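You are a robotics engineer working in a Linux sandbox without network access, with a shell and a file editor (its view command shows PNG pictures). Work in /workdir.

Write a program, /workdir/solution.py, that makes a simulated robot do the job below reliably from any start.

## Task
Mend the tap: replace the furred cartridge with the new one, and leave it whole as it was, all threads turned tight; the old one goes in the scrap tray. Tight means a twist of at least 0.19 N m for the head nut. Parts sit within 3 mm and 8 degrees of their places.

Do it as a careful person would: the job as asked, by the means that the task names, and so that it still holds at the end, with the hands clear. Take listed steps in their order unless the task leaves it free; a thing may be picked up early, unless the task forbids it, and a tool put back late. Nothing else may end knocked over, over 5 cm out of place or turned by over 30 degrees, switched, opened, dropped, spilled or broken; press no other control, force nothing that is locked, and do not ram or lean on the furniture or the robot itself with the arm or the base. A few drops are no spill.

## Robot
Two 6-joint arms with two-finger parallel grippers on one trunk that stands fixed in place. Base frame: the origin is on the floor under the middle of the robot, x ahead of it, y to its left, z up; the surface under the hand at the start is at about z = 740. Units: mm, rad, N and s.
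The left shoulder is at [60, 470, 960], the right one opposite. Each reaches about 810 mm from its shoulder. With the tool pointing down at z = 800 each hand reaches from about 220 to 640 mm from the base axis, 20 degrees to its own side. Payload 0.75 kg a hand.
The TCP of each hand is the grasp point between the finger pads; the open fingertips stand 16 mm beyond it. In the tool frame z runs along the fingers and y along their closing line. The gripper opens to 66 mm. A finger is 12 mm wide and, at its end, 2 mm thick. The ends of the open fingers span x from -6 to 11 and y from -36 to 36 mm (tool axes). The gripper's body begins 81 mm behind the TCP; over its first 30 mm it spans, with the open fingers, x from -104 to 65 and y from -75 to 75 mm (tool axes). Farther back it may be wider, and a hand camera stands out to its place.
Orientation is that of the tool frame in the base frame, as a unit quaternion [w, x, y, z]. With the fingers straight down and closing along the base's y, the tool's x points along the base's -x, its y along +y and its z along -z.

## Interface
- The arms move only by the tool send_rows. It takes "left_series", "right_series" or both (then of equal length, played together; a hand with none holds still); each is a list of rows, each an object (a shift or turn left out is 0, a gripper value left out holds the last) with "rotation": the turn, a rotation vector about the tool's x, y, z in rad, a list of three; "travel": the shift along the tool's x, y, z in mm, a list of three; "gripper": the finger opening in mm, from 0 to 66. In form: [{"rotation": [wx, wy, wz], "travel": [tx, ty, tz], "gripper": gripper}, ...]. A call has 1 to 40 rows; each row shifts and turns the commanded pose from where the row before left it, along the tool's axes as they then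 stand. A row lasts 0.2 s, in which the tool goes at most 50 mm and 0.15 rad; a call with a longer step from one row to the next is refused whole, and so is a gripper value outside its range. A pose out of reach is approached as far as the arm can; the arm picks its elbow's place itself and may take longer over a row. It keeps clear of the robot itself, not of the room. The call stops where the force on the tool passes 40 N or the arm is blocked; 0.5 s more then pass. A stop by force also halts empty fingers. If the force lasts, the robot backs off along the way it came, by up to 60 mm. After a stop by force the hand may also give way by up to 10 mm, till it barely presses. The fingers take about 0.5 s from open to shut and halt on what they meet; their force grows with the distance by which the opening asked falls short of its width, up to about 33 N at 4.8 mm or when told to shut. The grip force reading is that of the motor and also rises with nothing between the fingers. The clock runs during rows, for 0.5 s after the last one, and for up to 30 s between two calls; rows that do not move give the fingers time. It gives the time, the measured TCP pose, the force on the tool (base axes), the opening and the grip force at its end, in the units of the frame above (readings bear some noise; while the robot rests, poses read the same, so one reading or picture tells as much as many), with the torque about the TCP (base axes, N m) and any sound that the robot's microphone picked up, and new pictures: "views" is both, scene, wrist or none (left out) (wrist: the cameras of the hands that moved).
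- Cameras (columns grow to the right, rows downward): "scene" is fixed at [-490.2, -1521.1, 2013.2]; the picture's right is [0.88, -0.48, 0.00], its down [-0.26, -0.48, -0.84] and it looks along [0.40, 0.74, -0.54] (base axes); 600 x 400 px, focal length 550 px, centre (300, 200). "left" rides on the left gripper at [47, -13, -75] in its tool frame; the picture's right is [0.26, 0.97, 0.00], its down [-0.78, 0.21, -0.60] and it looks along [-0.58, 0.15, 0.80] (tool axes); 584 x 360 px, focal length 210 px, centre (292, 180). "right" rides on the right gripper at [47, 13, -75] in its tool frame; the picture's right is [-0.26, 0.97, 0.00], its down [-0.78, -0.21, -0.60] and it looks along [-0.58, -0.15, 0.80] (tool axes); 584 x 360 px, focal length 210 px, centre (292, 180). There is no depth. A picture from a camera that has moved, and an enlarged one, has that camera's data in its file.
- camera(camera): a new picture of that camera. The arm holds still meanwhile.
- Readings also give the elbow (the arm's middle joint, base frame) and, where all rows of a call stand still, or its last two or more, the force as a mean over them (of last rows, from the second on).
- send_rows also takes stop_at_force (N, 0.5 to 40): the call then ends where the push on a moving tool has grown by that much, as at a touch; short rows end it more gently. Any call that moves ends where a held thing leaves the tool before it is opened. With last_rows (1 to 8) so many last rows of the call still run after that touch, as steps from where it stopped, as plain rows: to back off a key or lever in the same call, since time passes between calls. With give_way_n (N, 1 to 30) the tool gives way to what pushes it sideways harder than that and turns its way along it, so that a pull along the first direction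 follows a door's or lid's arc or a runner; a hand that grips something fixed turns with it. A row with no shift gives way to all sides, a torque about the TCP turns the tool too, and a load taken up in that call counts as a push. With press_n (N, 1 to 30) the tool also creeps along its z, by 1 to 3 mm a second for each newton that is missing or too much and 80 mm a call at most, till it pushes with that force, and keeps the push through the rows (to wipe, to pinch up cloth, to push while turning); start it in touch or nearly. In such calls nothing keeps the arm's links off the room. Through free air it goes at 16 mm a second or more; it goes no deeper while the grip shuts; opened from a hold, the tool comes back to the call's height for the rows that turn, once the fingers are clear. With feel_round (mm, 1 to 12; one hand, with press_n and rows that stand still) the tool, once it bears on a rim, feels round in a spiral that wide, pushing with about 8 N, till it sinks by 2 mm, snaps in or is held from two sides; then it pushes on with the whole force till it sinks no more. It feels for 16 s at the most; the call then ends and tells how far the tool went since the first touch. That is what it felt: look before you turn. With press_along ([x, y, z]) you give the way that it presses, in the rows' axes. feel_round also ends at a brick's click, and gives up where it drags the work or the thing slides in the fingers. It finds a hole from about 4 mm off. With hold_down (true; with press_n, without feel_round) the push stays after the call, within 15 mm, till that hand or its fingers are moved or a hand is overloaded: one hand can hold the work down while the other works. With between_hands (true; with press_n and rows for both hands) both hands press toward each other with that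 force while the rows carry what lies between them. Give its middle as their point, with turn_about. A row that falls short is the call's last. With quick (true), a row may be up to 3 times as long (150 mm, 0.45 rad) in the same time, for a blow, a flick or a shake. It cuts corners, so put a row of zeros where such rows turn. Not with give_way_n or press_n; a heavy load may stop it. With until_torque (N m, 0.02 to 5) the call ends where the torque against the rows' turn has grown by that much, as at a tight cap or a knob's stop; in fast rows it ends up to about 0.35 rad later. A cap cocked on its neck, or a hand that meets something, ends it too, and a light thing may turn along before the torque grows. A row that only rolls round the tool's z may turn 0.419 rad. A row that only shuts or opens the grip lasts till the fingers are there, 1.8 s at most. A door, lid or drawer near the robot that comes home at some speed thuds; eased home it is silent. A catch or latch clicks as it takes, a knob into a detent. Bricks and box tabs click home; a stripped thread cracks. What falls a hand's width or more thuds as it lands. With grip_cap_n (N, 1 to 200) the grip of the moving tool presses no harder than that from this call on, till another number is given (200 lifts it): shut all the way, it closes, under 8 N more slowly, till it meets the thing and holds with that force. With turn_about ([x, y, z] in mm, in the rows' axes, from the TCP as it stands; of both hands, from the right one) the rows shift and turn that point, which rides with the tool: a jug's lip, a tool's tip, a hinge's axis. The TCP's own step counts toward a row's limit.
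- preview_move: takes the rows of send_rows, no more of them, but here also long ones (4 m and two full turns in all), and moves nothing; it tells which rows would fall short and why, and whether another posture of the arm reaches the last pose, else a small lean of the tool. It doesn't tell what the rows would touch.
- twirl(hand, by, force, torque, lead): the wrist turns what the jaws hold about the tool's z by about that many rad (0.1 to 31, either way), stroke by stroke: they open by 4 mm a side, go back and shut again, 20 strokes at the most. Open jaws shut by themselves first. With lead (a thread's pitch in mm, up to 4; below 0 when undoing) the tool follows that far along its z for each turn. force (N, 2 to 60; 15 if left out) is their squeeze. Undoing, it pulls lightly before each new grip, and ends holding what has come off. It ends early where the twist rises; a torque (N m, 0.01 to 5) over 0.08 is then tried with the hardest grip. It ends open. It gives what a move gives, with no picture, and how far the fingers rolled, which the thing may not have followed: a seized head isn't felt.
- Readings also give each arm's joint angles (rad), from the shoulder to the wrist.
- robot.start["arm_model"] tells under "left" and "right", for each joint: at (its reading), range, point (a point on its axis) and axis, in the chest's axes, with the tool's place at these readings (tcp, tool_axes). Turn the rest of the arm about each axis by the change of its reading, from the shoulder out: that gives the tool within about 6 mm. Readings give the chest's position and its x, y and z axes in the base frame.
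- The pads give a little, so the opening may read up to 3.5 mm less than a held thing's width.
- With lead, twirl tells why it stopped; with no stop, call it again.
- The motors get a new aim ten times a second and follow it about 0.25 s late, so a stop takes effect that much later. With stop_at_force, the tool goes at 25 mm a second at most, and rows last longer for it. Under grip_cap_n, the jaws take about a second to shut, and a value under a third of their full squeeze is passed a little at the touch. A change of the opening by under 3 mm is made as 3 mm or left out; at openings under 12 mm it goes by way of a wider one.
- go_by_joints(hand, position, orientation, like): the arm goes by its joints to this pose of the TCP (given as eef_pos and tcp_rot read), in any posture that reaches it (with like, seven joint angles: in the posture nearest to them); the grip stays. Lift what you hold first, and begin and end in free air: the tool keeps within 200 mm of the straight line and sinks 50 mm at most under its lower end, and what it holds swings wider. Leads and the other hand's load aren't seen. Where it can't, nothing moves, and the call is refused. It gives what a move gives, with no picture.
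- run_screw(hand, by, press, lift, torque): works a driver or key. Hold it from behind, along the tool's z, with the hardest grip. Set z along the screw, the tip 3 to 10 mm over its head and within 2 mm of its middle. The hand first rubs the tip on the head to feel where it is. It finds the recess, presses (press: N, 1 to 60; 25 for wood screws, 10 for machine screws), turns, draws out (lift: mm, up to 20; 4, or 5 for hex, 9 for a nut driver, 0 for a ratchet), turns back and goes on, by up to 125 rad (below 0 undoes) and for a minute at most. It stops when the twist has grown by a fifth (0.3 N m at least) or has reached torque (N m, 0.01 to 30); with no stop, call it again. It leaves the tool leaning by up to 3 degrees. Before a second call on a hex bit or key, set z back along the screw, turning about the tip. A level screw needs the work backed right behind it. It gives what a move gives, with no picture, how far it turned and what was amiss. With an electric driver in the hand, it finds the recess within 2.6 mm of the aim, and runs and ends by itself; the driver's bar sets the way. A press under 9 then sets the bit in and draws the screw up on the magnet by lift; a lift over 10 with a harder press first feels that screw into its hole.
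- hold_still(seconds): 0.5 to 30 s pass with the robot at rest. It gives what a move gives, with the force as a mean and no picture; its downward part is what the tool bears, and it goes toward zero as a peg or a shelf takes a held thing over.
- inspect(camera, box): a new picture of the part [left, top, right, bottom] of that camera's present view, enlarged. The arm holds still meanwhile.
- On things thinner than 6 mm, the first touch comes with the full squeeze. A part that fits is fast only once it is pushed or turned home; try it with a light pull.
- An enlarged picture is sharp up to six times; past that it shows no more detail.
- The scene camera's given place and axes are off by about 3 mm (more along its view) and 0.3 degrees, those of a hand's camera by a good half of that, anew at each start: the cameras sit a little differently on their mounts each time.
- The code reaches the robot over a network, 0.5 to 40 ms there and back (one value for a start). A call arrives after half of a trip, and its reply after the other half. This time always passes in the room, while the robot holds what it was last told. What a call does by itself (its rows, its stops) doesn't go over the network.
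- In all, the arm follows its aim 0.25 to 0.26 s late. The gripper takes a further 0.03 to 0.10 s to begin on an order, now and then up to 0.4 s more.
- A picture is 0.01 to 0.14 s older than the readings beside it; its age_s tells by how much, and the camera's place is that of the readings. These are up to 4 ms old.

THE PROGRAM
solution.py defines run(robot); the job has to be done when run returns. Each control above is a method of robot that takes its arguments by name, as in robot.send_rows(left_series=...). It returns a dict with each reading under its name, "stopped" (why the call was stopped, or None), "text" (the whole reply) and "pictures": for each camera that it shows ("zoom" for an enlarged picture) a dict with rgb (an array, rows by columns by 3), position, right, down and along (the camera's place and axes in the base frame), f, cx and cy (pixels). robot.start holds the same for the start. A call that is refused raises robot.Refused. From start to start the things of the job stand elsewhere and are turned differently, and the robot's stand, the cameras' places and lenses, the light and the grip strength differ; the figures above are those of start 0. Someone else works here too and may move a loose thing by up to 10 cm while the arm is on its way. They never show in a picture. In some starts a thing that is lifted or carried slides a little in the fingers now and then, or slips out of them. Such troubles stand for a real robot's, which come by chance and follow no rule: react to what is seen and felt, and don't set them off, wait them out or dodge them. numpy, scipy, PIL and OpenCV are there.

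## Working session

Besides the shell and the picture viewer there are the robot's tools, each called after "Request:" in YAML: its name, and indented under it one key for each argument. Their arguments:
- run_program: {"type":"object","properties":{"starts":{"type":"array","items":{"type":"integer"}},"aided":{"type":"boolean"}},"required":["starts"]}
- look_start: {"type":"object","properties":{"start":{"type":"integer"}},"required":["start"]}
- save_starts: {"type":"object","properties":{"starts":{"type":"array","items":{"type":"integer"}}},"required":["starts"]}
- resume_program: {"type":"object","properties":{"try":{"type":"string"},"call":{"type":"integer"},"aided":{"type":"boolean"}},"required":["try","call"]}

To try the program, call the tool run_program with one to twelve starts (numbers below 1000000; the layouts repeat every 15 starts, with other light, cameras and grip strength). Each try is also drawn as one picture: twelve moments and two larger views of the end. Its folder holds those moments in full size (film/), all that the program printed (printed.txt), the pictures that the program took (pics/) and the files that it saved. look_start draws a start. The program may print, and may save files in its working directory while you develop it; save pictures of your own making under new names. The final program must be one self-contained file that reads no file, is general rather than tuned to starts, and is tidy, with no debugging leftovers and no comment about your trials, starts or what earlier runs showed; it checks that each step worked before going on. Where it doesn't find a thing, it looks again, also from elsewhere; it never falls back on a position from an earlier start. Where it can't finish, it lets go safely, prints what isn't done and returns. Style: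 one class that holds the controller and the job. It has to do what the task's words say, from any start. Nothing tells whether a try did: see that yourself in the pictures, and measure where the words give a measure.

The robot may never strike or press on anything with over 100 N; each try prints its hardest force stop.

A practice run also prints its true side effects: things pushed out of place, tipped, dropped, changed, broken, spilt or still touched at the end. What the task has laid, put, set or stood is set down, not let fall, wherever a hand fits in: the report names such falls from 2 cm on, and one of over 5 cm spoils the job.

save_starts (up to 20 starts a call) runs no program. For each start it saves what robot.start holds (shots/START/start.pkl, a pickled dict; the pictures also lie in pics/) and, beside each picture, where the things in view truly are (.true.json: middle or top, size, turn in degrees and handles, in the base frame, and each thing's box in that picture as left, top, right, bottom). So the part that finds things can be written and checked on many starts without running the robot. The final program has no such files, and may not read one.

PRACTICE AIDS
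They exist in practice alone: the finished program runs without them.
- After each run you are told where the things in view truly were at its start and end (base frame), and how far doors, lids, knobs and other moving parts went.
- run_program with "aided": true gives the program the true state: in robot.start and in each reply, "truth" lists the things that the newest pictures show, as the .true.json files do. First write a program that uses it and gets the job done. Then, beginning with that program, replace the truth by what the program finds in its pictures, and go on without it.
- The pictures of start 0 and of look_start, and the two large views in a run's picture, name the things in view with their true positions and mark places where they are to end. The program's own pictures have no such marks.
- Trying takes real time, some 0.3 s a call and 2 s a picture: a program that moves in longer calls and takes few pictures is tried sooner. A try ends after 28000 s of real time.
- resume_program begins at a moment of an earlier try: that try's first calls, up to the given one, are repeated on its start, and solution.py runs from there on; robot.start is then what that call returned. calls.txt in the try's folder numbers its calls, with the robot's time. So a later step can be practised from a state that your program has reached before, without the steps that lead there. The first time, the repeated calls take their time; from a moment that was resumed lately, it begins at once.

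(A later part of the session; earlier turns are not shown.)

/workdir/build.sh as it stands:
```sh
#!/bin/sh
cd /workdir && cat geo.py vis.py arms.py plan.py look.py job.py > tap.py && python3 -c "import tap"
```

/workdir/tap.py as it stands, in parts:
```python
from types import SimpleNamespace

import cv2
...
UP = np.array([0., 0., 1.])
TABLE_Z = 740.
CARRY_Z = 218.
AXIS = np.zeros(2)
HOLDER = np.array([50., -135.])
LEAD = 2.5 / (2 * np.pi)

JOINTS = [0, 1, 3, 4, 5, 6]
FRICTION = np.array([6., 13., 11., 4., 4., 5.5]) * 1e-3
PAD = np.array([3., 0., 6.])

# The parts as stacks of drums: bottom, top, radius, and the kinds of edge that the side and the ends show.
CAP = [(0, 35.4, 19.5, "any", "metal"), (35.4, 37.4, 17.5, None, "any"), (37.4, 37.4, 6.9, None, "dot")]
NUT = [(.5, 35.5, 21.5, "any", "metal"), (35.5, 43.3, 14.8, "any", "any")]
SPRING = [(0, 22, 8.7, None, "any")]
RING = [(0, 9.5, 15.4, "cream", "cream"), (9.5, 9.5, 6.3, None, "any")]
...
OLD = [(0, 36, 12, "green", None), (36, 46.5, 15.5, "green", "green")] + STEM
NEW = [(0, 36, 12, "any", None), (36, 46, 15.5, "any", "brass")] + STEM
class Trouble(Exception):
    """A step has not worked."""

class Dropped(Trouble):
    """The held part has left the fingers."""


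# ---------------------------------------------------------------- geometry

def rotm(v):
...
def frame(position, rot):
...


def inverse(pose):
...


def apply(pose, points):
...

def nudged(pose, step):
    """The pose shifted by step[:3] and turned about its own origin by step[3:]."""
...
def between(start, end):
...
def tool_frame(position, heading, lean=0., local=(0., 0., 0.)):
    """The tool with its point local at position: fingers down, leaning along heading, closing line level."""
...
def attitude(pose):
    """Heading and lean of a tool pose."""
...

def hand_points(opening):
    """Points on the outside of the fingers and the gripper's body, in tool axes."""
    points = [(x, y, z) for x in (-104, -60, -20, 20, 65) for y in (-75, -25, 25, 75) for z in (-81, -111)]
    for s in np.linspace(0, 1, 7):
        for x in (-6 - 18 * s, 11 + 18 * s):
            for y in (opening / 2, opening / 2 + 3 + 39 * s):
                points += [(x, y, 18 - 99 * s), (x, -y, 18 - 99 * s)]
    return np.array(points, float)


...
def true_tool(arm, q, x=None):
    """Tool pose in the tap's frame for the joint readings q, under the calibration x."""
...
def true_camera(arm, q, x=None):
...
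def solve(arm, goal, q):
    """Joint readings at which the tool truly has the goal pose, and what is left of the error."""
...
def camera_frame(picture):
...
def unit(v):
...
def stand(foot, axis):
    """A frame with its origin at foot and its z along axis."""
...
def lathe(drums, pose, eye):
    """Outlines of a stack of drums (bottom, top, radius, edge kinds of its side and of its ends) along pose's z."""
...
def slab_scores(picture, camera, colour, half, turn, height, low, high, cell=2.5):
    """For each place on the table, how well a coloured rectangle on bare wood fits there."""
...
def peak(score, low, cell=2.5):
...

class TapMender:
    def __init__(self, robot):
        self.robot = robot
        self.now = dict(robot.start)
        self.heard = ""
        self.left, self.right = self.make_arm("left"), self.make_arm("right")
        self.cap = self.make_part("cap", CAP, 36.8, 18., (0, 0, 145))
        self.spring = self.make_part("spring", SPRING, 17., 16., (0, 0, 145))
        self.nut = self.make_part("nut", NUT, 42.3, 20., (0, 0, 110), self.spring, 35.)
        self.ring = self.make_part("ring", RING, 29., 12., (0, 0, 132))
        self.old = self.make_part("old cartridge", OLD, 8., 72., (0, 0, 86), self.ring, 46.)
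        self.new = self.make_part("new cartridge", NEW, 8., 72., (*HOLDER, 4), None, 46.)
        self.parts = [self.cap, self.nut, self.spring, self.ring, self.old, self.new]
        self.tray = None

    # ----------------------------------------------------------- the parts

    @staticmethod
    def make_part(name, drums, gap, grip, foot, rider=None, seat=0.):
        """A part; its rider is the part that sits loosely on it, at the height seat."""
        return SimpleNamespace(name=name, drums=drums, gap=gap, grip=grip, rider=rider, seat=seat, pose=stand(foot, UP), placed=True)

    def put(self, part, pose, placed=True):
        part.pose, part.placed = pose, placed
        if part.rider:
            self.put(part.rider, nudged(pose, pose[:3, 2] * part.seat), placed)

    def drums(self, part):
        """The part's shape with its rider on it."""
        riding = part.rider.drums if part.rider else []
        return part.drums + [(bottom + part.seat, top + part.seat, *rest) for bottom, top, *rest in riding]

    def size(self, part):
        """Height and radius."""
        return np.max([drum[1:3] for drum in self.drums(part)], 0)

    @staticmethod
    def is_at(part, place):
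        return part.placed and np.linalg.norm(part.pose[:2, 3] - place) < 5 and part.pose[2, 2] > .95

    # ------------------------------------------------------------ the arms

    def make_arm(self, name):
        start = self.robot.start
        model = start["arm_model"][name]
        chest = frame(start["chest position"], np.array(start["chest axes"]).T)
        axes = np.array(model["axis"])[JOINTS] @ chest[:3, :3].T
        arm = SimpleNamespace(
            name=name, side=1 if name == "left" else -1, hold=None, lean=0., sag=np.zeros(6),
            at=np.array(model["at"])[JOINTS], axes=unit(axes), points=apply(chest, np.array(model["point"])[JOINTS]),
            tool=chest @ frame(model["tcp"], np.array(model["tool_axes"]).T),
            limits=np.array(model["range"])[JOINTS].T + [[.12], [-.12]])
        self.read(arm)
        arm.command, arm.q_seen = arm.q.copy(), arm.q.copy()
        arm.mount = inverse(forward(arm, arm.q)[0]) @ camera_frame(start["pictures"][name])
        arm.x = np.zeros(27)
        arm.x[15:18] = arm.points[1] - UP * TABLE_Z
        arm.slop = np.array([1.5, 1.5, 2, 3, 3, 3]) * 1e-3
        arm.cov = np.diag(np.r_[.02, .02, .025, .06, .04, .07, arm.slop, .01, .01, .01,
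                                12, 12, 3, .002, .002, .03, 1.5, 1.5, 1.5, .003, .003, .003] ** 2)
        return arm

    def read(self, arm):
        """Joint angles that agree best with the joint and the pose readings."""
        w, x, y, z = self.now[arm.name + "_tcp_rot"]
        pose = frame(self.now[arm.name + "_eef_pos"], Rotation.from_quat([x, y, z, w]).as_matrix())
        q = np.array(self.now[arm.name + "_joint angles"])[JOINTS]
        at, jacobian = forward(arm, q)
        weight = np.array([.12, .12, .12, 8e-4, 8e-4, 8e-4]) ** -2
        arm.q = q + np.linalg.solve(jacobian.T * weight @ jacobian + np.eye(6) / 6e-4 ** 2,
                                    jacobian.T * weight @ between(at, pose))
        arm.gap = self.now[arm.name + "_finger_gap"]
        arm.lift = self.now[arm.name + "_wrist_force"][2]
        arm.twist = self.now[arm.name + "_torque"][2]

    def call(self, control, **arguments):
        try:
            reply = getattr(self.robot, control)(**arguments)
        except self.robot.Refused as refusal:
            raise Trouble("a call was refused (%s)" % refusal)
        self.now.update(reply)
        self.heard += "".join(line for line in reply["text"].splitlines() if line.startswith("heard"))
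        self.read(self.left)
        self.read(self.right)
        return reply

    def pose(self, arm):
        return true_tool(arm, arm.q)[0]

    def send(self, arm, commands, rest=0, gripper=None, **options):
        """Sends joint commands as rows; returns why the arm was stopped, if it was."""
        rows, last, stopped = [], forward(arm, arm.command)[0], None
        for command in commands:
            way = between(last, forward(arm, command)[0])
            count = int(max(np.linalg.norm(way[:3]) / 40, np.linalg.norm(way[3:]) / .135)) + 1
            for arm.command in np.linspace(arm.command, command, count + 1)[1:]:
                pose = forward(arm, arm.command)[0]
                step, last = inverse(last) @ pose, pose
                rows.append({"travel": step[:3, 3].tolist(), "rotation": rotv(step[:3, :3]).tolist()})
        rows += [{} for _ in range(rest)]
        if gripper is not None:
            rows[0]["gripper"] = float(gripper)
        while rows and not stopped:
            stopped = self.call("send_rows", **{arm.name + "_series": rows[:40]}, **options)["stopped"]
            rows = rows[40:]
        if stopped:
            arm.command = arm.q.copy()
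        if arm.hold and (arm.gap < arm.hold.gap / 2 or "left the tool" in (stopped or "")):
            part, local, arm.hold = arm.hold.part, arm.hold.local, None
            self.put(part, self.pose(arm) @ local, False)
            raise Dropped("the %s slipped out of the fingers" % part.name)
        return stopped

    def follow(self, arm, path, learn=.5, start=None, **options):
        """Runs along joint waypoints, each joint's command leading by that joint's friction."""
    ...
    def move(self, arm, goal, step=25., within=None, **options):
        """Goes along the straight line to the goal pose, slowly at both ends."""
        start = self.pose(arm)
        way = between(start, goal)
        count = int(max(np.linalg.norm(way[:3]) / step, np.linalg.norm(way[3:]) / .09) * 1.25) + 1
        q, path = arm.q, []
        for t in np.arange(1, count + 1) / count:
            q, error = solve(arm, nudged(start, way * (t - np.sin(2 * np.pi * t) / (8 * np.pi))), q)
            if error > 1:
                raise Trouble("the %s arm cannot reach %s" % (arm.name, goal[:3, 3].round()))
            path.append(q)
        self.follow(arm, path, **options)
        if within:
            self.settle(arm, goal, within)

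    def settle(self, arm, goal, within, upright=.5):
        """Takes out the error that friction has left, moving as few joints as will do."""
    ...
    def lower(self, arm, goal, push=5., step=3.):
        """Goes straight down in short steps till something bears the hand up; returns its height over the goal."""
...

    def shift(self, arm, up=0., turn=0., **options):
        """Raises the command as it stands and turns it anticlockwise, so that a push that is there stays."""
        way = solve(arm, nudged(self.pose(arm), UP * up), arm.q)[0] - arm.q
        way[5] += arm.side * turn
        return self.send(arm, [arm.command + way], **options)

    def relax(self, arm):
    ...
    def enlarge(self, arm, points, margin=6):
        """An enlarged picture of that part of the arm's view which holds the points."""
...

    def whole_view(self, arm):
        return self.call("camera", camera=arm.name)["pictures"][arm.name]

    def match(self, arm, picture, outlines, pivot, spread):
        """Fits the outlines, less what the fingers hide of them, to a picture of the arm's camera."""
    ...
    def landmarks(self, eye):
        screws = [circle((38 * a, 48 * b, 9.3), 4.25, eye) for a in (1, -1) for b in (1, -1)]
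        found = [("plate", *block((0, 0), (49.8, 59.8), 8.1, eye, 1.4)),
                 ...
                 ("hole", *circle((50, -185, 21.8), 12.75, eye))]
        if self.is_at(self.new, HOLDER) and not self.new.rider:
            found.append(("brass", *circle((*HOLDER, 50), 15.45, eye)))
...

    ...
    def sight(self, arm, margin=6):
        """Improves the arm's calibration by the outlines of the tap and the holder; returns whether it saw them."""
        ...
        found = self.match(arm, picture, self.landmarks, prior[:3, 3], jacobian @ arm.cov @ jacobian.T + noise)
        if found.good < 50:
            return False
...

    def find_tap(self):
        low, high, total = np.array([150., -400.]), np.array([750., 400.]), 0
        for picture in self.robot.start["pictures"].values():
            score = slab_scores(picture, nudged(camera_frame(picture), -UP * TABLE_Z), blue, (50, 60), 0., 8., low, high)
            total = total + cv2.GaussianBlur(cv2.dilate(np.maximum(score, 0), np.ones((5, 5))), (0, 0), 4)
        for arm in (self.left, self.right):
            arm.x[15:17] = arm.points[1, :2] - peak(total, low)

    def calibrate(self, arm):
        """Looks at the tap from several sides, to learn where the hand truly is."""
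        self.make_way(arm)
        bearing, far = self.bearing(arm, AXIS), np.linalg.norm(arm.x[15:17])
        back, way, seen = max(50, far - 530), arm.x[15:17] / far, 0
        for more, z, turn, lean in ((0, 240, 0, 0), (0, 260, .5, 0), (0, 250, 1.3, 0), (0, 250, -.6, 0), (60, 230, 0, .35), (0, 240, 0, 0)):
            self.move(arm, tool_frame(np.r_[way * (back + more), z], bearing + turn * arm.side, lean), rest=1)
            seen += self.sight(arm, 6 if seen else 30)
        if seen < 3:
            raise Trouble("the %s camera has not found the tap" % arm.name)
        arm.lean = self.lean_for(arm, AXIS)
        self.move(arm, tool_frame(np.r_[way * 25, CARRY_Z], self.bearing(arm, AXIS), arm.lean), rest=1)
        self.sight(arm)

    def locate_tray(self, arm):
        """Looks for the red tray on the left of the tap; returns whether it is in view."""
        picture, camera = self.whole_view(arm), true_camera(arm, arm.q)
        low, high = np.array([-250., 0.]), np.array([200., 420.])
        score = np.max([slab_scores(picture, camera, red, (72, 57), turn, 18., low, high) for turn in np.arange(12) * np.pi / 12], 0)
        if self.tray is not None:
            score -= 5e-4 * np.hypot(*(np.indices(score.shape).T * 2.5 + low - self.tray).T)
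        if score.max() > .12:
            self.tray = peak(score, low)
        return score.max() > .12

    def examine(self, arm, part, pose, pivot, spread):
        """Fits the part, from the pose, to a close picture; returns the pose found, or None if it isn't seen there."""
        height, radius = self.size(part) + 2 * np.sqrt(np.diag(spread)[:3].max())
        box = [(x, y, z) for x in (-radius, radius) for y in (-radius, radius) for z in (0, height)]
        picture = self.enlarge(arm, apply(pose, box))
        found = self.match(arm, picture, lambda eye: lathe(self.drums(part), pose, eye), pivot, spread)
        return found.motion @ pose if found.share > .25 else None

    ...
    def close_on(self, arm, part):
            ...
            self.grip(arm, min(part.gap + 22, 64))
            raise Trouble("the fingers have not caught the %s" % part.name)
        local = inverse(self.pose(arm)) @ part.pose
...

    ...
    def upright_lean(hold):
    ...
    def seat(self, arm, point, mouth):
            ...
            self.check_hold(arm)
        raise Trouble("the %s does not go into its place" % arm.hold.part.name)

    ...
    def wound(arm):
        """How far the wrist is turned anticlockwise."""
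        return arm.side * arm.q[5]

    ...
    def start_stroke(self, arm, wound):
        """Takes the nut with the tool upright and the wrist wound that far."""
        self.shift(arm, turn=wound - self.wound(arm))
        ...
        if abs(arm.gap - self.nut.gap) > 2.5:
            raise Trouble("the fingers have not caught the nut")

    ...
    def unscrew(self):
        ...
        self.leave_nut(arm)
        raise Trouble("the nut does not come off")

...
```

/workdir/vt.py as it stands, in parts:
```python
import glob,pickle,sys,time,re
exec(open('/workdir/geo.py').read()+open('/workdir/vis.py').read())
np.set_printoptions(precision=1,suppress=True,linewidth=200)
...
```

View /tmp/a.png

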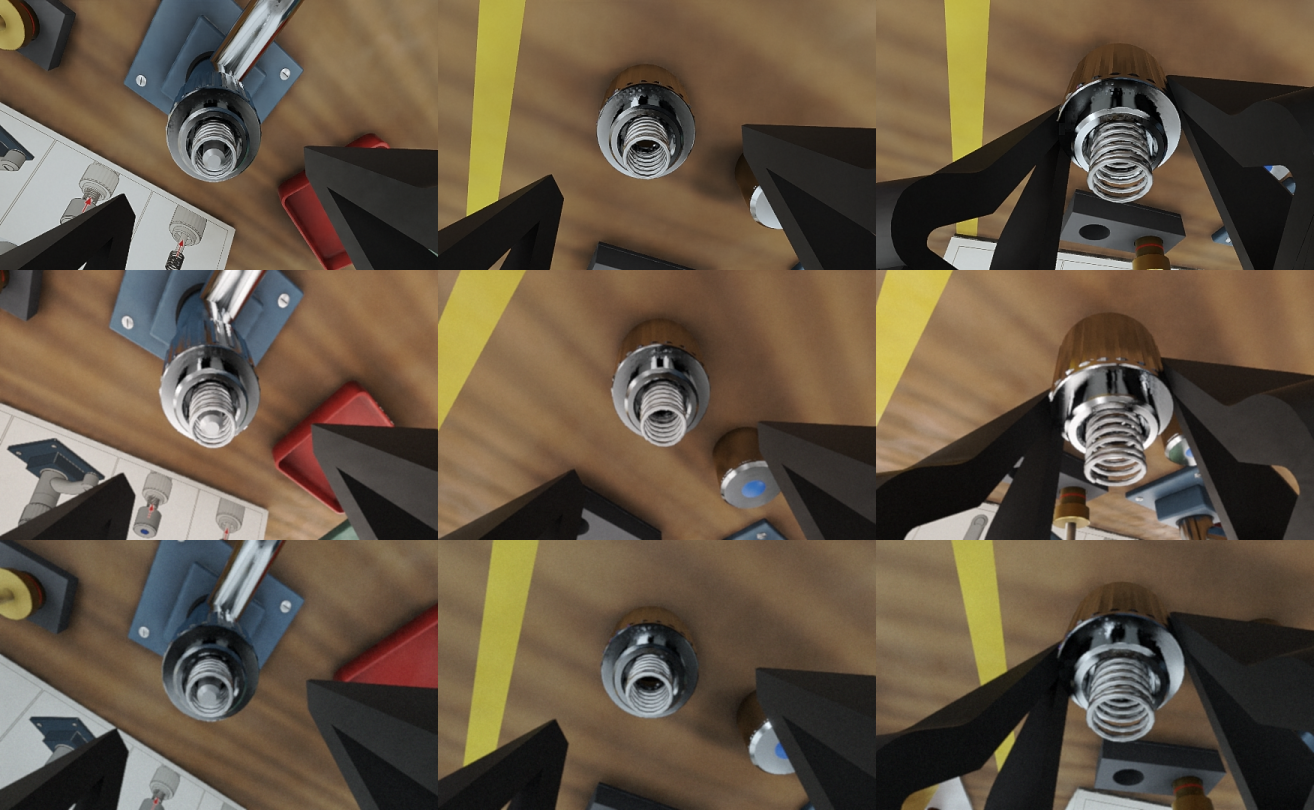

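```bash
cd /workdir && mkdir -p old/v2 && cp geo.py vis.py arms.py plan.py look.py job.py dbg.py solution.py old/v2/ && python3 - <<'E'
import re
g=open('geo.py').read()
g=g.replace('''from types import SimpleNamespace
''','''from collections import Counter
from functools import partial
from itertools import dropwhile
from types import SimpleNamespace
''')
g=g.replace('''CARRY_Z = 218.
AXIS = np.zeros(2)
HOLDER = np.array([50., -135.])
LEAD = 2.5 / (2 * np.pi)

JOINTS = [0, 1, 3, 4, 5, 6]
FRICTION = np.array([6., 13., 11., 4., 4., 5.5]) * 1e-3
PAD = np.array([3., 0., 6.])
''','''CARRY_Z = 230.
AXIS = np.zeros(2)
HOLDER = np.array([50., -135.])
TRAY_HALF = np.array([70., 55.])
LEAD = 2.5 / (2 * np.pi)
NUT_TIGHT_Z, NUT_FREE_Z = 110., 117.5

# Upright posts that enclose the tap with its spout, and the holder of the new cartridge: x, y, radius, bottom, top.
FIXTURES = [(0, 0, 24, 0, 120), (0, 0, 38, 0, 25), (-35, 0, 16, 55, 94), (-55, 0, 16, 65, 98), (-75, 0, 16, 67, 100), (-95, 0, 17, 58, 100),
            (50, -132, 27, 0, 22), (50, -160, 25, 0, 22), (50, -188, 27, 0, 22)]

JOINTS = [0, 1, 3, 4, 5, 6]
FRICTION = np.array([6., 13., 11., 4., 4., 5.5]) * 1e-3
PAD = np.array([3., 0., 6.])
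LEANS = (-.72, 1.05)
TRIES = 6
''')
g=g.replace('''class Dropped(Trouble):
    """The held part has left the fingers."""


''','')
g=g.replace('''def hand_points(opening):
    """Points on the outside of the fingers and the gripper's body, in tool axes."""
    points = [(x, y, z) for x in (-104, -60, -20, 20, 65) for y in (-75, -25, 25, 75) for z in (-81, -111)]
''','''def is_slanted(pose):
    return not -.15 < attitude(pose)[1] < .8


def way_out(pose):
    """The direction in which the hand leaves a part: up, or back along its fingers if these are slanted."""
    return -pose[:3, 2] if is_slanted(pose) else UP


def hand_points(opening):
    """Points on the outside of the fingers, the gripper's body and the wrist, in tool axes."""
    points = [(x, y, z) for x in (-104, -60, -20, 20, 65) for y in (-75, -25, 25, 75) for z in (-81, -111)]
    points += [(x, y, z) for x in (-35, 35) for y in (-35, 35) for z in (-150, -190, -230)]
''')
g+='''
def route(arm, q, goal, step):
    """Joint waypoints along the straight line to the goal pose, closer at both ends; None if that is out of reach."""
    start, path = true_tool(arm, q)[0], []
    way = between(start, goal)
    count = int(max(np.linalg.norm(way[:3]) / step, np.linalg.norm(way[3:]) / .09) * 1.25) + 1
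    for t in np.arange(1, count + 1) / count:
        q, error = solve(arm, nudged(start, way * (t - np.sin(2 * np.pi * t) / (8 * np.pi))), q)
        if error > 1:
            return None
        path.append(q)
    return path


'''
open('geo.py','w').write(g)

a=open('arms.py').read()
head='''class TapMender:
    """The controller of both arms, and the job."""

    def __init__(self, robot):
        self.robot = robot
        self.now = dict(robot.start)
        self.views = list(robot.start["pictures"].values())
        self.heard = ""
        self.arms = self.left, self.right = self.make_arm("left"), self.make_arm("right")
        self.cap = self.make_part("cap", CAP, (18, 36.8), (19, 36.8), 145.)
        self.spring = self.make_part("spring", SPRING, (23, 17), (14, 17), 145.)
        self.nut = self.make_part("nut", NUT, (20, 42.3), (18, 42.3), NUT_FREE_Z, self.spring, 35.)
        self.ring = self.make_part("ring", RING, (3.5, 29), (5, 29), 132.)
        self.old = self.make_part("old cartridge", OLD, (72, 8), (41, 29.5), 86., self.ring, 46.)
        self.new = self.make_part("new cartridge", NEW, (72, 8), (41, 29.5), 86., self.ring, 46.)
        self.parts = [self.cap, self.nut, self.spring, self.ring, self.old, self.new]
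        self.nut.pose[2, 3] = NUT_TIGHT_Z
        self.new.pose[:3, 3] = *HOLDER, 4
        self.tray = None
        self.nut_free, self.nut_tight, self.cap_fast = False, True, True
        self.upset, self.setbacks = False, 0
        self.chance = np.random.default_rng(0)

    # ----------------------------------------------------------- the parts

    @staticmethod
    def make_part(name, drums, grip, waist, home, carries=None, ledge=0.):
        """Grip and waist are height and width where it is taken, standing and lying; home is its foot's height in the tap."""
        return SimpleNamespace(name=name, drums=drums, grip=grip, waist=waist, home=home, carries=carries, ledge=ledge,
                               pose=stand(UP * home, UP), placed=True)

    @staticmethod
    def rider(part):
        """The part that sits loosely on this one's ledge, if any does."""
        rider = part.carries
        if rider and rider.placed == part.placed and np.linalg.norm(rider.pose[:3, 3] - apply(part.pose, UP * part.ledge)) < 6:
            return rider
        return None

    def put(self, part, pose, placed=True):
        """Notes where a part is; one that is held or lost is not placed."""
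        rider = self.rider(part)
        part.pose, part.placed = pose, placed
        if rider:
            self.put(rider, nudged(pose, pose[:3, 2] * part.ledge), placed)

    def drums(self, part):
        """The part's shape with its rider on it."""
        riding = part.carries.drums if self.rider(part) else []
        return part.drums + [(bottom + part.ledge, top + part.ledge, *rest) for bottom, top, *rest in riding]

    def size(self, part):
        """Height and radius."""
        return np.max([drum[1:3] for drum in self.drums(part)], 0)

    def top(self, part):
        height, radius = self.size(part)
        return part.pose[2, 3] + max(height * part.pose[2, 2], 0) + radius * np.hypot(*part.pose[:2, 2])

    @staticmethod
    def middle(part):
        return apply(part.pose, UP * part.waist[0])

    @staticmethod
    def stands(part):
        return part.pose[2, 2] > .8

    @staticmethod
    def resting(part, point, axis):
        """The pose at which the part rests on the point, with its axis along the one given."""
        low = min(min(bottom * axis[2], top * axis[2]) - radius * np.hypot(*axis[:2]) for bottom, top, radius, *_ in part.drums)
        return stand(point - np.r_[axis[:2] * part.waist[0], low], axis)

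    @staticmethod
    def is_at(part, place):
        return part.placed and np.linalg.norm(part.pose[:2, 3] - place) < 5 and part.pose[2, 2] > .99

    def on_tap(self, part):
        return part.placed and np.linalg.norm(self.middle(part)[:2]) < 25 and self.middle(part)[2] > 100

    def is_fitted(self, part):
        if part is self.spring:
            return self.rider(self.nut) is part
        return self.is_at(part, AXIS) and part.pose[2, 3] < part.home + 4.5 and (part is not self.cap or self.cap_fast)

    def over_tray(self, point):
        return self.tray is not None and (np.abs(apply(inverse(self.tray), point)[:2]) < TRAY_HALF - 10).all()

    def ground(self, place):
        """The point of the table, the tap's plate, the holder or the tray at this place."""
        if (np.abs(place - [50, -160]) < [22, 50]).all():
            return np.r_[place, 22.]
        return np.r_[place, 8. if (np.abs(place) < [50, 60]).all() else 4. * self.over_tray(np.r_[place, 0])]

'''
a=head+a[a.index('    # ------------------------------------------------------------ the arms'):]
a=a.replace('hold=None, lean=0., sag','hold=None, lean=None, sag')
a=a.replace('''        arm.x = np.zeros(27)
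        arm.x[15:18] = arm.points[1] - UP * TABLE_Z
        arm.slop = np.array([1.5, 1.5, 2, 3, 3, 3]) * 1e-3
        arm.cov = np.diag(np.r_[.02, .02, .025, .06, .04, .07, arm.slop, .01, .01, .01,
                                12, 12, 3, .002, .002, .03, 1.5, 1.5, 1.5, .003, .003, .003] ** 2)
        return arm
''','''        self.reset(arm, AXIS)
        return arm

    @staticmethod
    def reset(arm, tap):
        """Begins the arm's calibration afresh, with the tap at that place of the base frame."""
        arm.x = np.zeros(27)
        arm.x[15:18] = arm.points[1] - np.r_[tap, TABLE_Z]
        arm.slop = np.array([1.5, 1.5, 2, 3, 3, 3]) * 1e-3
        arm.cov = np.diag(np.r_[.02, .02, .025, .06, .04, .07, arm.slop, .01, .01, .01,
                                12, 12, 3, .002, .002, .03, 1.5, 1.5, 1.5, .003, .003, .003] ** 2)
''')
a=a.replace('raise Dropped(','raise Trouble(')
a=a[:a.index('        start = self.pose(arm)\n        way = between(start, goal)')]+'''        path = route(arm, arm.q, goal, step)
        if path is None:
            raise Trouble("the %s arm cannot reach that far" % arm.name)
'''+a[a.index('        self.follow(arm, path, **options)\n        if within'):]
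a=a.replace('''    def shift(self, arm, up=0., turn=0., **options):
        """Raises the command as it stands and turns it anticlockwise, so that a push that is there stays."""
        way = solve(arm, nudged(self.pose(arm), UP * up), arm.q)[0] - arm.q
        way[5] += arm.side * turn
''','''    def shift(self, arm, up=0., turn=0., roll=0., **options):
        """Raises the command as it stands, so that a push that is there stays; turn and the wrist's roll are anticlockwise."""
        way = solve(arm, nudged(self.pose(arm), np.r_[UP * up, UP * turn]), arm.q)[0] - arm.q
        way[5] += arm.side * roll
''')
open('arms.py','w').write(a)
E
cat > plan.py <<'E'

    # ------------------------------------------------------------ planning

    @staticmethod
    def bearing(arm, point):
        way = np.asarray(point)[:2] - arm.x[15:17]
        return np.arctan2(way[1], way[0])

    @staticmethod
    def stretch(arm, pose):
        """Distance from the shoulder to the wrist."""
        return np.linalg.norm(apply(pose, [0, 0, -200]) - arm.x[15:18])

    def nearer(self, point):
        return min(self.arms, key=lambda arm: np.linalg.norm(point[:2] - arm.x[15:17]))

    def lean_for(self, arm, place):
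        """The least lean at which the arm reaches over the place with ease."""
        point = np.r_[place[:2], CARRY_Z]
        return next((lean for lean in np.arange(0, 1.2, .05)
                     if self.stretch(arm, tool_frame(point, self.bearing(arm, point), lean)) < 586), 1.2)

    def hub(self, arm, place):
        """An easy pose at the carrying height over the place."""
        return tool_frame(np.r_[place[:2], CARRY_Z], self.bearing(arm, place), self.lean_for(arm, place))

    def raised(self, arm, pose):
        """The pose lifted to the carrying height, or the hub if the arm can't keep that attitude up there."""
        high = nudged(pose, UP * max(CARRY_Z - pose[2, 3], 0))
        return self.hub(arm, pose[:2, 3]) if is_slanted(pose) or self.stretch(arm, high) > 594 else high

    def posts(self, but=None):
        """Upright posts that enclose all that stands about, apart from one part and those in a stack with it."""
        posts = list(FIXTURES)
        for part in self.parts:
            height, radius = self.size(part)
            if part.placed and (but is None or np.linalg.norm((self.middle(part) - self.middle(but))[:2]) > 8):
                along = np.linspace(10, height - 10, 1 if self.stands(part) else 4)
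                posts += [(*point[:2], radius, 0, self.top(part)) for point in apply(part.pose, along[:, None] * UP)]
        if self.tray is not None:
            rim = [(a * TRAY_HALF[0], b * TRAY_HALF[1], 0) for s in np.linspace(-1, 1, 9) for a, b in ((s, 1), (s, -1), (1, s), (-1, s))]
            posts += [(x, y, 4, 0, 30) for x, y, _ in apply(self.tray, rim)]
        return np.array(posts, float)

    def room(self, points, posts):
        """How far each point keeps from each post, from the leaflet and from the robot's stand."""
        x, z = points[:, :1], points[:, 2:]
        beside = np.linalg.norm(points[:, None, :2] - posts[:, :2], axis=2) - posts[:, 2]
        return np.c_[np.max([beside, posts[:, 3] - z, z - posts[:, 4]], 0),
                     (95 + .55 * z - x) * .85, np.maximum(x - self.right.x[15] - 125, z - 65)]

    def effort(self, arm, poses, opening, part):
        """What speaks against coming down through these poses: the reach, a straight wrist and too little room."""
        path = [solve(arm, self.hub(arm, poses[0][:2, 3]), np.r_[arm.q[0], .5, 1., 0., 1.2, 0.])[0]]
        for goal in [self.raised(arm, poses[0])] + poses:
            more = route(arm, path[-1], goal, 40.)
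            if more is None:
                return 1000.
            path += more
        tools, hand = [true_tool(arm, q)[0] for q in path], hand_points(opening)
        room = self.room(np.vstack([apply(tool, hand) for tool in tools if tool[2, 3] < CARRY_Z - 5]), self.posts(part)).min(0)
        return (20 * max(.5 - min(q[4] for q in path), 0) + max(max(self.stretch(arm, tool) for tool in tools) - 594, 0)
                + .04 * np.sort(np.maximum(15 - room, 0) ** 2)[-4:].sum())

    def easiest(self, options, effort):
        """Of the options (a cost and a choice), the choice with the least cost and effort; setbacks make it vary."""
        best = (1000., None)
        options = [(cost + self.chance.random() * min(.4 * self.setbacks, 2), choice) for cost, choice in options]
        for cost, choice in sorted(options, key=lambda option: option[0]):
            if cost < best[0]:
                best = min(best, (cost + effort(choice), choice), key=lambda option: option[0])
        if best[1] is None:
            raise Trouble("the arm finds no way to get there")
        return best[1]

    def headings(self, arm, point):
        """Headings that the wrist can take at the point, each with a cost."""
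        return [(abs(turn + .1 * arm.side), self.bearing(arm, point) + turn) for turn in np.arange(-7, 8) * .25]

    def grip_pose(self, part, heading, lean):
        """The tool's pose for a grip on the part, clear of the ground; a flat ring is taken with the fingertips."""
        local = [3.5 + 8 * lean, 0, 16] if part is self.ring and self.stands(part) else PAD
        pose = tool_frame(apply(part.pose, UP * self.hold_place(part)[0]), heading, lean, local)
        lowest = apply(pose, hand_points(0))[:, 2].min()
        return nudged(pose, UP * max(self.ground(self.middle(part)[:2])[2] + 2 - lowest, 0))

    def hold_place(self, part):
        return part.grip if self.stands(part) else part.waist

    def opening(self, part):
        return min(self.hold_place(part)[1] + 22, 64)

    def before(self, part, grip):
        """The pose from which the hand looks at the part and goes in for that grip."""
        return nudged(grip, way_out(grip) * (self.top(part) + 34 - grip[2, 3]))

    def choose_grip(self, arm, part):
        """Heading and lean for a grip, if possible one from which the part can be stood upright."""
        point, axis = self.middle(part), part.pose[:3, 2]
        usual = max(arm.lean, self.lean_for(arm, point))
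        if abs(axis[2]) > .96:
            headings = self.headings(arm, point)
        else:
            headings = [(0., np.arctan2(axis[1], axis[0]) + turn) for turn in (0, np.pi)]
        options = []
        for cost, heading in headings:
            for lean in [usual] if self.is_at(part, AXIS) or self.is_at(part, HOLDER) else [usual, .3, .7, .95, -.3, -.6]:
                local = tool_frame(point, heading, lean)[:3, :3].T @ axis
                options.append((cost + 3 * (lean != usual) + 8 * abs(quarter_turns(local)), (heading, lean)))

        def effort(choice):
            grip = self.grip_pose(part, *choice)
            return self.effort(arm, [self.before(part, grip), grip], self.opening(part), part)

        return self.easiest(options, effort)

    def free_spot(self, arms):
        """A clear place on the table that these arms reach."""
        grid = np.array([(x, y) for x in range(-150, 31, 20) for y in range(-235, 236, 20)], float)
        room = np.min([self.room(np.c_[grid, np.full(len(grid), z)], self.posts()).min(1) for z in (5., 70.)], 0)
        options = [(.02 * abs(x + 70) + .01 * abs(y + 135) + max(58 - free, 0) + max(140 - np.hypot(x, y), 0), np.array([x, y]))
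                   for (x, y), free in zip(grid, room) if not self.over_tray([x, y, 0])]
        return self.ground(self.easiest(options, lambda spot: sum(20 * max(self.lean_for(arm, spot) - .2, 0) for arm in arms)))

    def travel(self, arm, goal, step=25.):
        """Goes to the goal pose by way of a height that clears everything."""
        start = self.pose(arm)
        way = between(start, goal)
        if np.linalg.norm(way[:2]) > 15 or np.linalg.norm(way[3:]) > .6:
            first, last = self.raised(arm, start), self.raised(arm, goal)
            if start[2, 3] < CARRY_Z - 8:
                self.move(arm, first, 20.)
            if route(arm, arm.q, last, 40.) is None or np.linalg.norm(between(first, last)[3:]) > 2:
                self.move(arm, self.hub(arm, start[:2, 3]))
                self.move(arm, self.hub(arm, goal[:2, 3]))
            if goal[2, 3] < CARRY_Z - 8:
                self.move(arm, last, 20.)
        self.move(arm, goal, step)

    def park(self, arm):
        rest = np.r_[arm.x[15:17] + [200, -150 * arm.side], 300]
        if np.linalg.norm(self.pose(arm)[:3, 3] - rest) > 30:
            self.travel(arm, tool_frame(rest, -.5 * arm.side))

    def make_way(self, arm):
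        """Takes the other arm out of this one's way."""
        self.park(self.left if arm is self.right else self.right)

E
python3 - <<'E'
g=open('/workdir/geo.py').read()
g=g.replace('''def is_slanted(pose):''','''def upright_lean(axis):
    """The lean at which a held part stands upright whose axis, in tool axes, is this."""
    return np.arctan2(-axis[0], -axis[2])


def quarter_turns(axis):
    """By how many quarter turns such a part must be off upright for the hand to clear the table."""
    return next(n for n in (0, 1, -1, 2, -2) if LEANS[0] < upright_lean(axis) + n * np.pi / 2 < LEANS[1])


def is_slanted(pose):''')
open('/workdir/geo.py','w').write(g)

l=open('/workdir/look.py').read()
l=l.replace('''    def whole_view(self, arm):
        return self.call("camera", camera=arm.name)["pictures"][arm.name]
''','''    def whole_view(self, camera):
        return self.call("camera", camera=camera)["pictures"][camera]
''')
l=l.replace("self.is_at(self.new, HOLDER) and not self.new.rider","self.is_at(self.new, HOLDER) and not self.rider(self.new)")
l=l.replace("if found.good < 50:","if found.good < 25 or found.support < 12:")
l=l[:l.index('    def find_tap')]+'''    def find_tap(self):
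        """The place of the tap's blue plate in the base frame, roughly."""
        low, high, total = np.array([150., -400.]), np.array([750., 400.]), 0
        for picture in self.views:
            score = slab_scores(picture, nudged(camera_frame(picture), -UP * TABLE_Z), blue, (50, 60), 0., 8., low, high)
            total = total + cv2.GaussianBlur(cv2.dilate(np.maximum(score, 0), np.ones((5, 5))), (0, 0), 4)
        return peak(total, low)

    def calibrate(self, arm):
        """Looks at the tap from several sides, to learn where the hand truly is."""
        self.reset(arm, self.find_tap())
        self.make_way(arm)
        bearing, far = self.bearing(arm, AXIS), np.linalg.norm(arm.x[15:17])
        back, way, seen = max(50, far - 530), arm.x[15:17] / far, 0
        for more, z, turn, lean in ((0, 240, 0, 0), (0, 260, .5, 0), (0, 250, 1.3, 0), (0, 250, -.6, 0), (60, 230, 0, .35), (0, 240, 0, 0)):
            self.move(arm, tool_frame(np.r_[way * (back + more), z], bearing + turn * arm.side, lean), rest=1)
            seen += self.sight(arm, 6 if seen else 30)
        if seen < 4:
            self.views = [self.whole_view(camera) for camera in ("scene", "left", "right")]
            raise Trouble("the %s camera has not found the tap" % arm.name)
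        arm.lean = self.lean_for(arm, AXIS)
        self.move(arm, tool_frame(np.r_[way * 25, CARRY_Z], self.bearing(arm, AXIS), arm.lean), rest=1)
        self.sight(arm)

    def look_at(self, arm, place, turn=0.):
        """Aims the hand's camera at a place from high up, with the fingers out of the way."""
        heading = self.bearing(arm, place) + turn
        way = place - 70 * np.array([np.cos(heading), np.sin(heading)]) - arm.x[15:17]
        self.make_way(arm)
        self.travel(arm, tool_frame(np.r_[arm.x[15:17] + unit(way) * np.clip(np.linalg.norm(way), 300, 525), 250], heading))
        self.grip(arm, 66)

    def locate_tray(self, arm):
        """Looks for the red tray; returns whether it is in view."""
        picture, camera = self.whole_view(arm.name), true_camera(arm, arm.q)
        low, high, turns = np.array([-250., 0.]), np.array([200., 420.]), np.arange(24) * np.pi / 24
        scores = np.array([slab_scores(picture, camera, red, TRAY_HALF + 1, turn, 26., low, high) for turn in turns])
        if scores.max() < .25:
            return False
        best = scores.max((1, 2)).argmax()
        self.tray = frame(np.r_[peak(scores[best], low), 0], rotm(UP * turns[best]))
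        return True

    def find_tray(self):
        for place, turn in (((0, 180), 0), ((-60, 260), .6), ((-60, 120), -.6), ((40, 280), -.6)):
            self.look_at(self.left, np.array(place, float), turn)
            if self.locate_tray(self.left):
                return
        raise Trouble("the tray is not to be seen")

    def examine(self, arm, part, pose, pivot, spread):
        """Fits the part, from the pose, to a close picture; returns the pose found, or None if it isn't seen there."""
        height, radius = self.size(part) + 2 * np.sqrt(np.diag(spread)[:3].max())
        box = [(x, y, z) for x in (-radius, radius) for y in (-radius, radius) for z in (0, height)]
        picture = self.enlarge(arm, apply(pose, box))
        found = self.match(arm, picture, lambda eye: lathe(self.drums(part), pose, eye), pivot, spread)
        return found.motion @ pose if found.share > .25 else None

    def locate(self, arm, part):
        """Looks whether and where exactly a part is."""
        if self.on_tap(part) or self.is_at(part, HOLDER):
            self.sight(arm)
        spread = [6, 6, .6, .015, .015, .01] if part.pose[2, 2] > .99 else [6, 6, 1.5, .05, .05, .12]
        pose = self.examine(arm, part, part.pose, self.middle(part), np.diag(spread) ** 2)
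        self.put(part, part.pose if pose is None else pose, pose is not None)
        if not part.placed:
            raise Trouble("the %s is not where it was" % part.name)

    def check_hold(self, arm):
        """Looks how the held part sits in the fingers."""
        hold, tool = arm.hold, self.pose(arm)
        axes = np.kron(np.eye(2), tool[:3, :3])
        for scale in (1., 2.5):
            spread = axes @ np.diag([3 * scale, .8, 3 * scale, .015, .08 * scale, .01]) ** 2 @ axes.T
            pose = self.examine(arm, hold.part, tool @ hold.local, apply(tool, PAD), spread)
            if pose is not None:
                hold.local = inverse(tool) @ pose
                return
        raise Trouble("the %s is not seen in the fingers" % hold.part.name)

    def search(self, part):
        raise Trouble("the %s is not to be seen" % part.name)

'''
open('/workdir/look.py','w').write(l)
E
cat > job.py <<'E'
    # ------------------------------------------------------------ handling

    def visit(self, arm, part):
        """Brings the open hand near a part and looks where exactly that is; returns the pose for a grip."""
        self.make_way(arm)
        for _ in range(3):
            place, choice = self.middle(part), self.choose_grip(arm, part)
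            self.travel(arm, self.before(part, self.grip_pose(part, *choice)), 15.)
            self.grip(arm, self.opening(part))
            self.locate(arm, part)
            if np.linalg.norm(self.middle(part) - place) < 10:
                return self.grip_pose(part, *choice)
        raise Trouble("the %s does not keep its place" % part.name)

    def feel_ring(self, arm, grip):
        """Feels for the ring's top, so that the fingertips come to the ring and not to what lies under it."""
        top = nudged(grip, UP * 6)
        self.move(arm, nudged(top, UP * 10), 8., 1.)
        self.grip(arm, 18)
        touch = self.lower(arm, top, step=2.)
        self.relax(arm)
        self.move(arm, nudged(top, UP * (touch + 3)))
        self.grip(arm, 42)
        self.move(arm, nudged(grip, UP * touch), 3.)
        self.settle(arm, nudged(grip, UP * touch), .7, 1.)

    def close_on(self, arm, part):
        self.relax(arm)
        self.grip(arm, 0)
        if abs(arm.gap - self.hold_place(part)[1]) > 3:
            raise Trouble("the fingers have not caught the %s" % part.name)
        local = inverse(self.pose(arm)) @ part.pose
        axis, middle = unit(local[:3, 2] * [1, 0, 1]), apply(local, UP * self.hold_place(part)[0]) * [1, 0, 1]
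        arm.hold = SimpleNamespace(part=part, local=stand(middle - axis * self.hold_place(part)[0], axis), gap=arm.gap,
                                   tilt=quarter_turns(axis) * np.pi / 2, taken_at=self.pose(arm)[:3, 3])
        self.put(part, part.pose, False)

    def rise(self, arm, by, step=6.):
        """Draws the hand out by so much, or as far as the carrying height and the arm's reach allow."""
        pose = self.pose(arm)
        for way in np.arange(min(by, CARRY_Z - pose[2, 3]), 4, -10.):
            if self.stretch(arm, nudged(pose, way_out(pose) * way)) < 600:
                return self.move(arm, nudged(pose, way_out(pose) * way), step)

    def take(self, arm, part):
        grip = self.visit(arm, part)
        under = next((each for each in (self.old, self.new) if self.rider(each) is part), None)
        threaded = part is self.nut and self.on_tap(part)
        if part is self.ring and self.stands(part):
            self.feel_ring(arm, grip)
        else:
            self.move(arm, grip, 8., .8)
        self.close_on(arm, part)
        self.cap_fast &= part is not self.cap
        if threaded and not self.comes_free(arm, .05):
            self.nut_free = False
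            raise Trouble("the nut is still on its thread")
        if under:
            self.rise(arm, 25)
            self.locate(arm, under)
        self.rise(arm, 80)

    def fetch(self, part):
        """Takes the part upright into the hand that is to place it; one that lies badly is first stood on a free spot."""
        owner = self.left if part is self.old else self.right
        for _ in range(TRIES):
            place = self.middle(part)
            arm = owner if self.lean_for(owner, place) < max(owner.lean, .3) + .15 else self.nearer(place)
            self.take(arm, part)
            if arm is owner and owner.lean - .2 < upright_lean(arm.hold.local[:3, 2]) < .85:
                return arm
            self.set_down(arm, self.free_spot([arm, owner]))
        raise Trouble("the %s cannot be taken upright" % part.name)

    def let_go(self, arm, pose=None):
        """Opens the fingers on a part that rests on something, and draws them clear of it."""
        self.relax(arm)
        hold, arm.hold = arm.hold, None
        self.put(hold.part, self.pose(arm) @ hold.local if pose is None else pose)
        self.grip(arm, min(arm.gap + 20, 64))
        self.rise(arm, self.top(hold.part) + 34 - self.pose(arm)[2, 3], 8.)

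    def holding(self, arm, point, heading):
        """The tool pose at which the held part rests on the point: upright, or laid if the hand can't lean that far."""
        hold = arm.hold
        lean = np.clip(upright_lean(hold.local[:3, 2]) + hold.tilt, *LEANS)
        axis = tool_frame(point, heading, lean)[:3, :3] @ hold.local[:3, 2]
        return tool_frame(self.resting(hold.part, point, axis)[:3, 3], heading, lean, hold.local[:3, 3])

    def bring(self, arm, point, hover):
        """Carries the held part to so high over the point; returns the heading."""
        def effort(heading):
            poses = [self.holding(arm, point + UP * height, heading) for height in (hover, 0)]
            return self.effort(arm, poses, arm.hold.gap + 20, SimpleNamespace(pose=stand(point, UP), waist=(0, 0)))

        heading = self.easiest(self.headings(arm, point), effort)
        self.travel(arm, self.holding(arm, point + UP * hover, heading), 15.)
        return heading

    def set_down(self, arm, point, blind=False):
        """Sets the held part down on the point; blind, it feels for the ground from higher up."""
        part, heading = arm.hold.part, self.bring(arm, point, 35.)
        if not blind:
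            self.check_hold(arm)
            self.move(arm, self.holding(arm, point + UP * 12, heading), 8., 2.)
        self.lower(arm, self.holding(arm, point - UP * 15 * blind, heading))
        pose = self.pose(arm) @ arm.hold.local
        axis = unit(np.round(pose[2, 2]) * UP if abs(pose[2, 2]) > .7 else pose[:3, 2] * [1, 1, 0])
        self.let_go(arm, self.resting(part, np.r_[apply(pose, UP * part.waist[0])[:2], point[2]], axis))
        self.visit(arm, part)

    def seat(self, arm, point, mouth, base=None):
        """Lowers the held part from over the height of the mouth till it rests at the point, on the part base."""
        hover = mouth + 10 - point[2]
        heading = self.bring(arm, point, hover)
        self.locate(arm, base) if base else self.sight(arm)
        for ahead, aside in ((0, 0), (0, 0), (2.5, 0), (-2.5, 0), (0, 2), (0, -2), (5, 0), (-5, 0)):
            self.check_hold(arm)
            aim = point + rotm(UP * heading) @ [ahead, aside, 0]
            self.move(arm, self.holding(arm, aim + UP * hover, heading), 8., .7)
            short = self.lower(arm, self.holding(arm, aim, heading), step=3.5)
            if short < 3.5:
                return
            self.relax(arm)
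            self.move(arm, nudged(self.pose(arm), UP * (hover - short)), 6.)
        raise Trouble("the %s does not go into its place" % arm.hold.part.name)

    # ----------------------------------------------------------- the thread

    @staticmethod
    def wound(arm):
        """How far the wrist is turned anticlockwise."""
        return arm.side * arm.q[5]

    def reach_nut(self):
        arm = self.nearer(AXIS)
        self.make_way(arm)
        bearing = self.bearing(arm, AXIS)
        self.travel(arm, tool_frame(UP * 205, bearing, arm.lean), 15.)
        self.grip(arm, 62)
        self.locate(arm, self.nut)
        self.move(arm, tool_frame(UP * (self.nut.pose[2, 3] + 24), bearing), 8.)
        return arm

    def leave_nut(self, arm):
        self.shift(arm, roll=-self.wound(arm))
        self.move(arm, tool_frame(UP * 205, self.bearing(arm, AXIS), arm.lean), 8.)

    def start_stroke(self, arm, wound):
        """Takes the nut with the tool upright and the wrist wound that far."""
        self.shift(arm, roll=wound - self.wound(arm))
        self.settle(arm, tool_frame(UP * (self.nut.pose[2, 3] + 24), self.bearing(arm, AXIS) + wound), 1.)
        self.relax(arm)
        self.grip(arm, 0)
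        if abs(arm.gap - self.nut.grip[1]) > 2.5:
            raise Trouble("the fingers have not caught the nut")

    def end_stroke(self, arm, turned):
        self.put(self.nut, stand(UP * np.clip(self.nut.pose[2, 3] + turned * LEAD, NUT_TIGHT_Z, NUT_FREE_Z), UP))
        self.relax(arm)
        self.grip(arm, 60)

    def comes_free(self, arm, turn=0.):
        """Tries with a growing pull, and with small undoing turns if asked, whether the gripped nut can be lifted."""
        height = self.pose(arm)[2, 3]
        for _ in range(14):
            pull, twist = arm.lift > -14, turn and arm.twist > -.25
            if self.pose(arm)[2, 3] > height + 6 or not (pull or twist):
                break
            self.shift(arm, 4. * pull, turn * twist)
        return self.pose(arm)[2, 3] > height + 6

    def unscrew(self):
        arm = self.reach_nut()
        self.nut_tight = False
        for stroke in range(9):
            self.start_stroke(arm, -2.)
            if stroke == 0 and self.nut.pose[2, 3] < NUT_FREE_Z - 3:
                self.shift(arm, roll=.7)
            way = 2 - self.wound(arm)
            stopped = self.shift(arm, way * LEAD, roll=way, until_torque=.25)
            self.relax(arm)
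            rest = self.pose(arm)
            self.nut_free = bool(stopped or stroke >= 4) and self.comes_free(arm)
            if self.nut_free:
                self.lower(arm, rest, step=2.)
            self.end_stroke(arm, 20. if self.nut_free else self.wound(arm) + 2)
            if self.nut_free:
                return self.leave_nut(arm)
        raise Trouble("the nut does not come off")

    def tighten(self):
        arm, twist = self.reach_nut(), 0
        self.nut_free = False
        for _ in range(10):
            self.start_stroke(arm, 2.)
            self.shift(arm, -4.)
            if self.shift(arm, -4 * LEAD, roll=-4., until_torque=.25):
                for _ in range(20):
                    self.shift(arm, roll=-.03)
                    twist = max(twist, arm.twist)
                    if twist > .5:
                        break
            self.end_stroke(arm, self.wound(arm) - 2)
            if twist > .4:
                break
        self.leave_nut(arm)
        self.locate(arm, self.nut)
        self.nut_tight = twist > .4 and self.nut.pose[2, 3] < NUT_TIGHT_Z + 4
        if not self.nut_tight:
            self.unscrew()
            self.take_off(self.nut)
            raise Trouble("the nut has not run down its thread")

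    # ------------------------------------------------------------- the job

    def take_off(self, part):
        """Takes a part off the tap and stands it aside; the ring goes straight onto the new cartridge."""
        arm = self.fetch(part)
        if part is self.ring and self.is_at(self.new, HOLDER):
            point = apply(self.new.pose, UP * self.new.ledge)
            self.seat(arm, point, self.top(self.new), self.new)
            self.let_go(arm, stand(point, UP))
            self.visit(arm, part)
        else:
            self.set_down(arm, self.free_spot([arm]))

    def scrap(self):
        arm = self.fetch(self.old)
        for _ in range(3):
            point = self.ground(self.tray[:2, 3])
            self.bring(arm, point, 90.)
            if not self.locate_tray(arm):
                self.tray = None
                break
            if np.linalg.norm(self.tray[:2, 3] - point[:2]) < 20:
                return self.set_down(arm, self.ground(self.tray[:2, 3]))
        raise Trouble("the tray is not where it was")

    def put_on(self, part):
        arm, point = self.fetch(part), UP * part.home
        self.heard = ""
        self.seat(arm, point, 120. if part is self.new else self.top(self.new))
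        if part is self.cap:
            for _ in range(8):
                if "snap" not in self.heard and arm.lift < 28:
                    self.shift(arm, -3., rest=1)
            self.cap_fast = "snap" in self.heard
        self.let_go(arm, stand(point, UP))
        self.visit(arm, part)
        if not self.is_fitted(part):
            raise Trouble("the %s does not sit in its place" % part.name)

    def recover(self):
        """After a trouble, puts down what is held and draws the open hands back."""
        for arm in self.arms:
            self.relax(arm)
            if arm.hold is None:
                self.grip(arm, min(arm.gap + 20, 66))
                self.rise(arm, 100)
            elif np.linalg.norm(self.pose(arm)[:3, 3] - arm.hold.taken_at) < 7:
                self.let_go(arm)
            else:
                self.rise(arm, 100)
                self.set_down(arm, self.free_spot([arm]), blind=True)
        self.upset = False

    def steps_left(self):
        """What is still to be done, in its order: a name and an action for each step."""
        missing = [part.name for part in dropwhile(self.is_fitted, [self.new, self.ring, self.nut, self.spring, self.cap])]
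        steps = [(self.upset, "free the hands", self.recover),
                 (self.left.lean is None, "find the tap with the left hand", partial(self.calibrate, self.left)),
                 (self.tray is None, "find the tray", self.find_tray),
                 (self.right.lean is None, "find the tap with the right hand", partial(self.calibrate, self.right))]
        steps += [(not part.placed, "find the " + part.name, partial(self.search, part)) for part in reversed(self.parts)]
        for part in (self.cap, self.nut, self.spring, self.ring):
            in_the_way = part.name in missing and self.on_tap(part) and part is not self.rider(self.nut)
            steps += [(in_the_way and part is self.nut and not self.nut_free, "unscrew the nut", self.unscrew),
                      (in_the_way, "take the %s off" % part.name, partial(self.take_off, part))]
        steps += [(not (self.old.placed and self.over_tray(self.middle(self.old))), "put the old cartridge in the tray", self.scrap)]
        for part in (self.new, self.ring, self.nut, self.spring, self.cap):
            steps += [(part.name in missing, "fit the " + part.name, partial(self.put_on, part)),
                      (part is self.nut and ("nut" in missing or not self.nut_tight), "tighten the nut", self.tighten)]
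        return [(name, action) for due, name, action in steps if due]

    def attempt(self, action):
        try:
            action()
            self.setbacks = max(self.setbacks - .5, 0)
        except Trouble as trouble:
            print("Trouble: %s." % trouble)
            self.upset, self.setbacks = True, self.setbacks + 1

    def run(self):
        """Does the first of the steps that are left, till there is none or one has been tried too often."""
        tries = Counter()
        while self.steps_left():
            name, action = self.steps_left()[0]
            tries[name] += 1
            if tries[name] > TRIES * (4 if action == self.recover else 1):
                break
            self.attempt(action)
        for arm in self.arms:
            self.attempt(partial(self.park, arm))
        left = [name for name, _ in self.steps_left()]
        print("Not done: %s." % "; ".join(left) if left else "The tap is mended.")


def run(robot):
    TapMender(robot).run()
E
./build.sh && wc -l tap.py
```

```text
1278 tap.py
```

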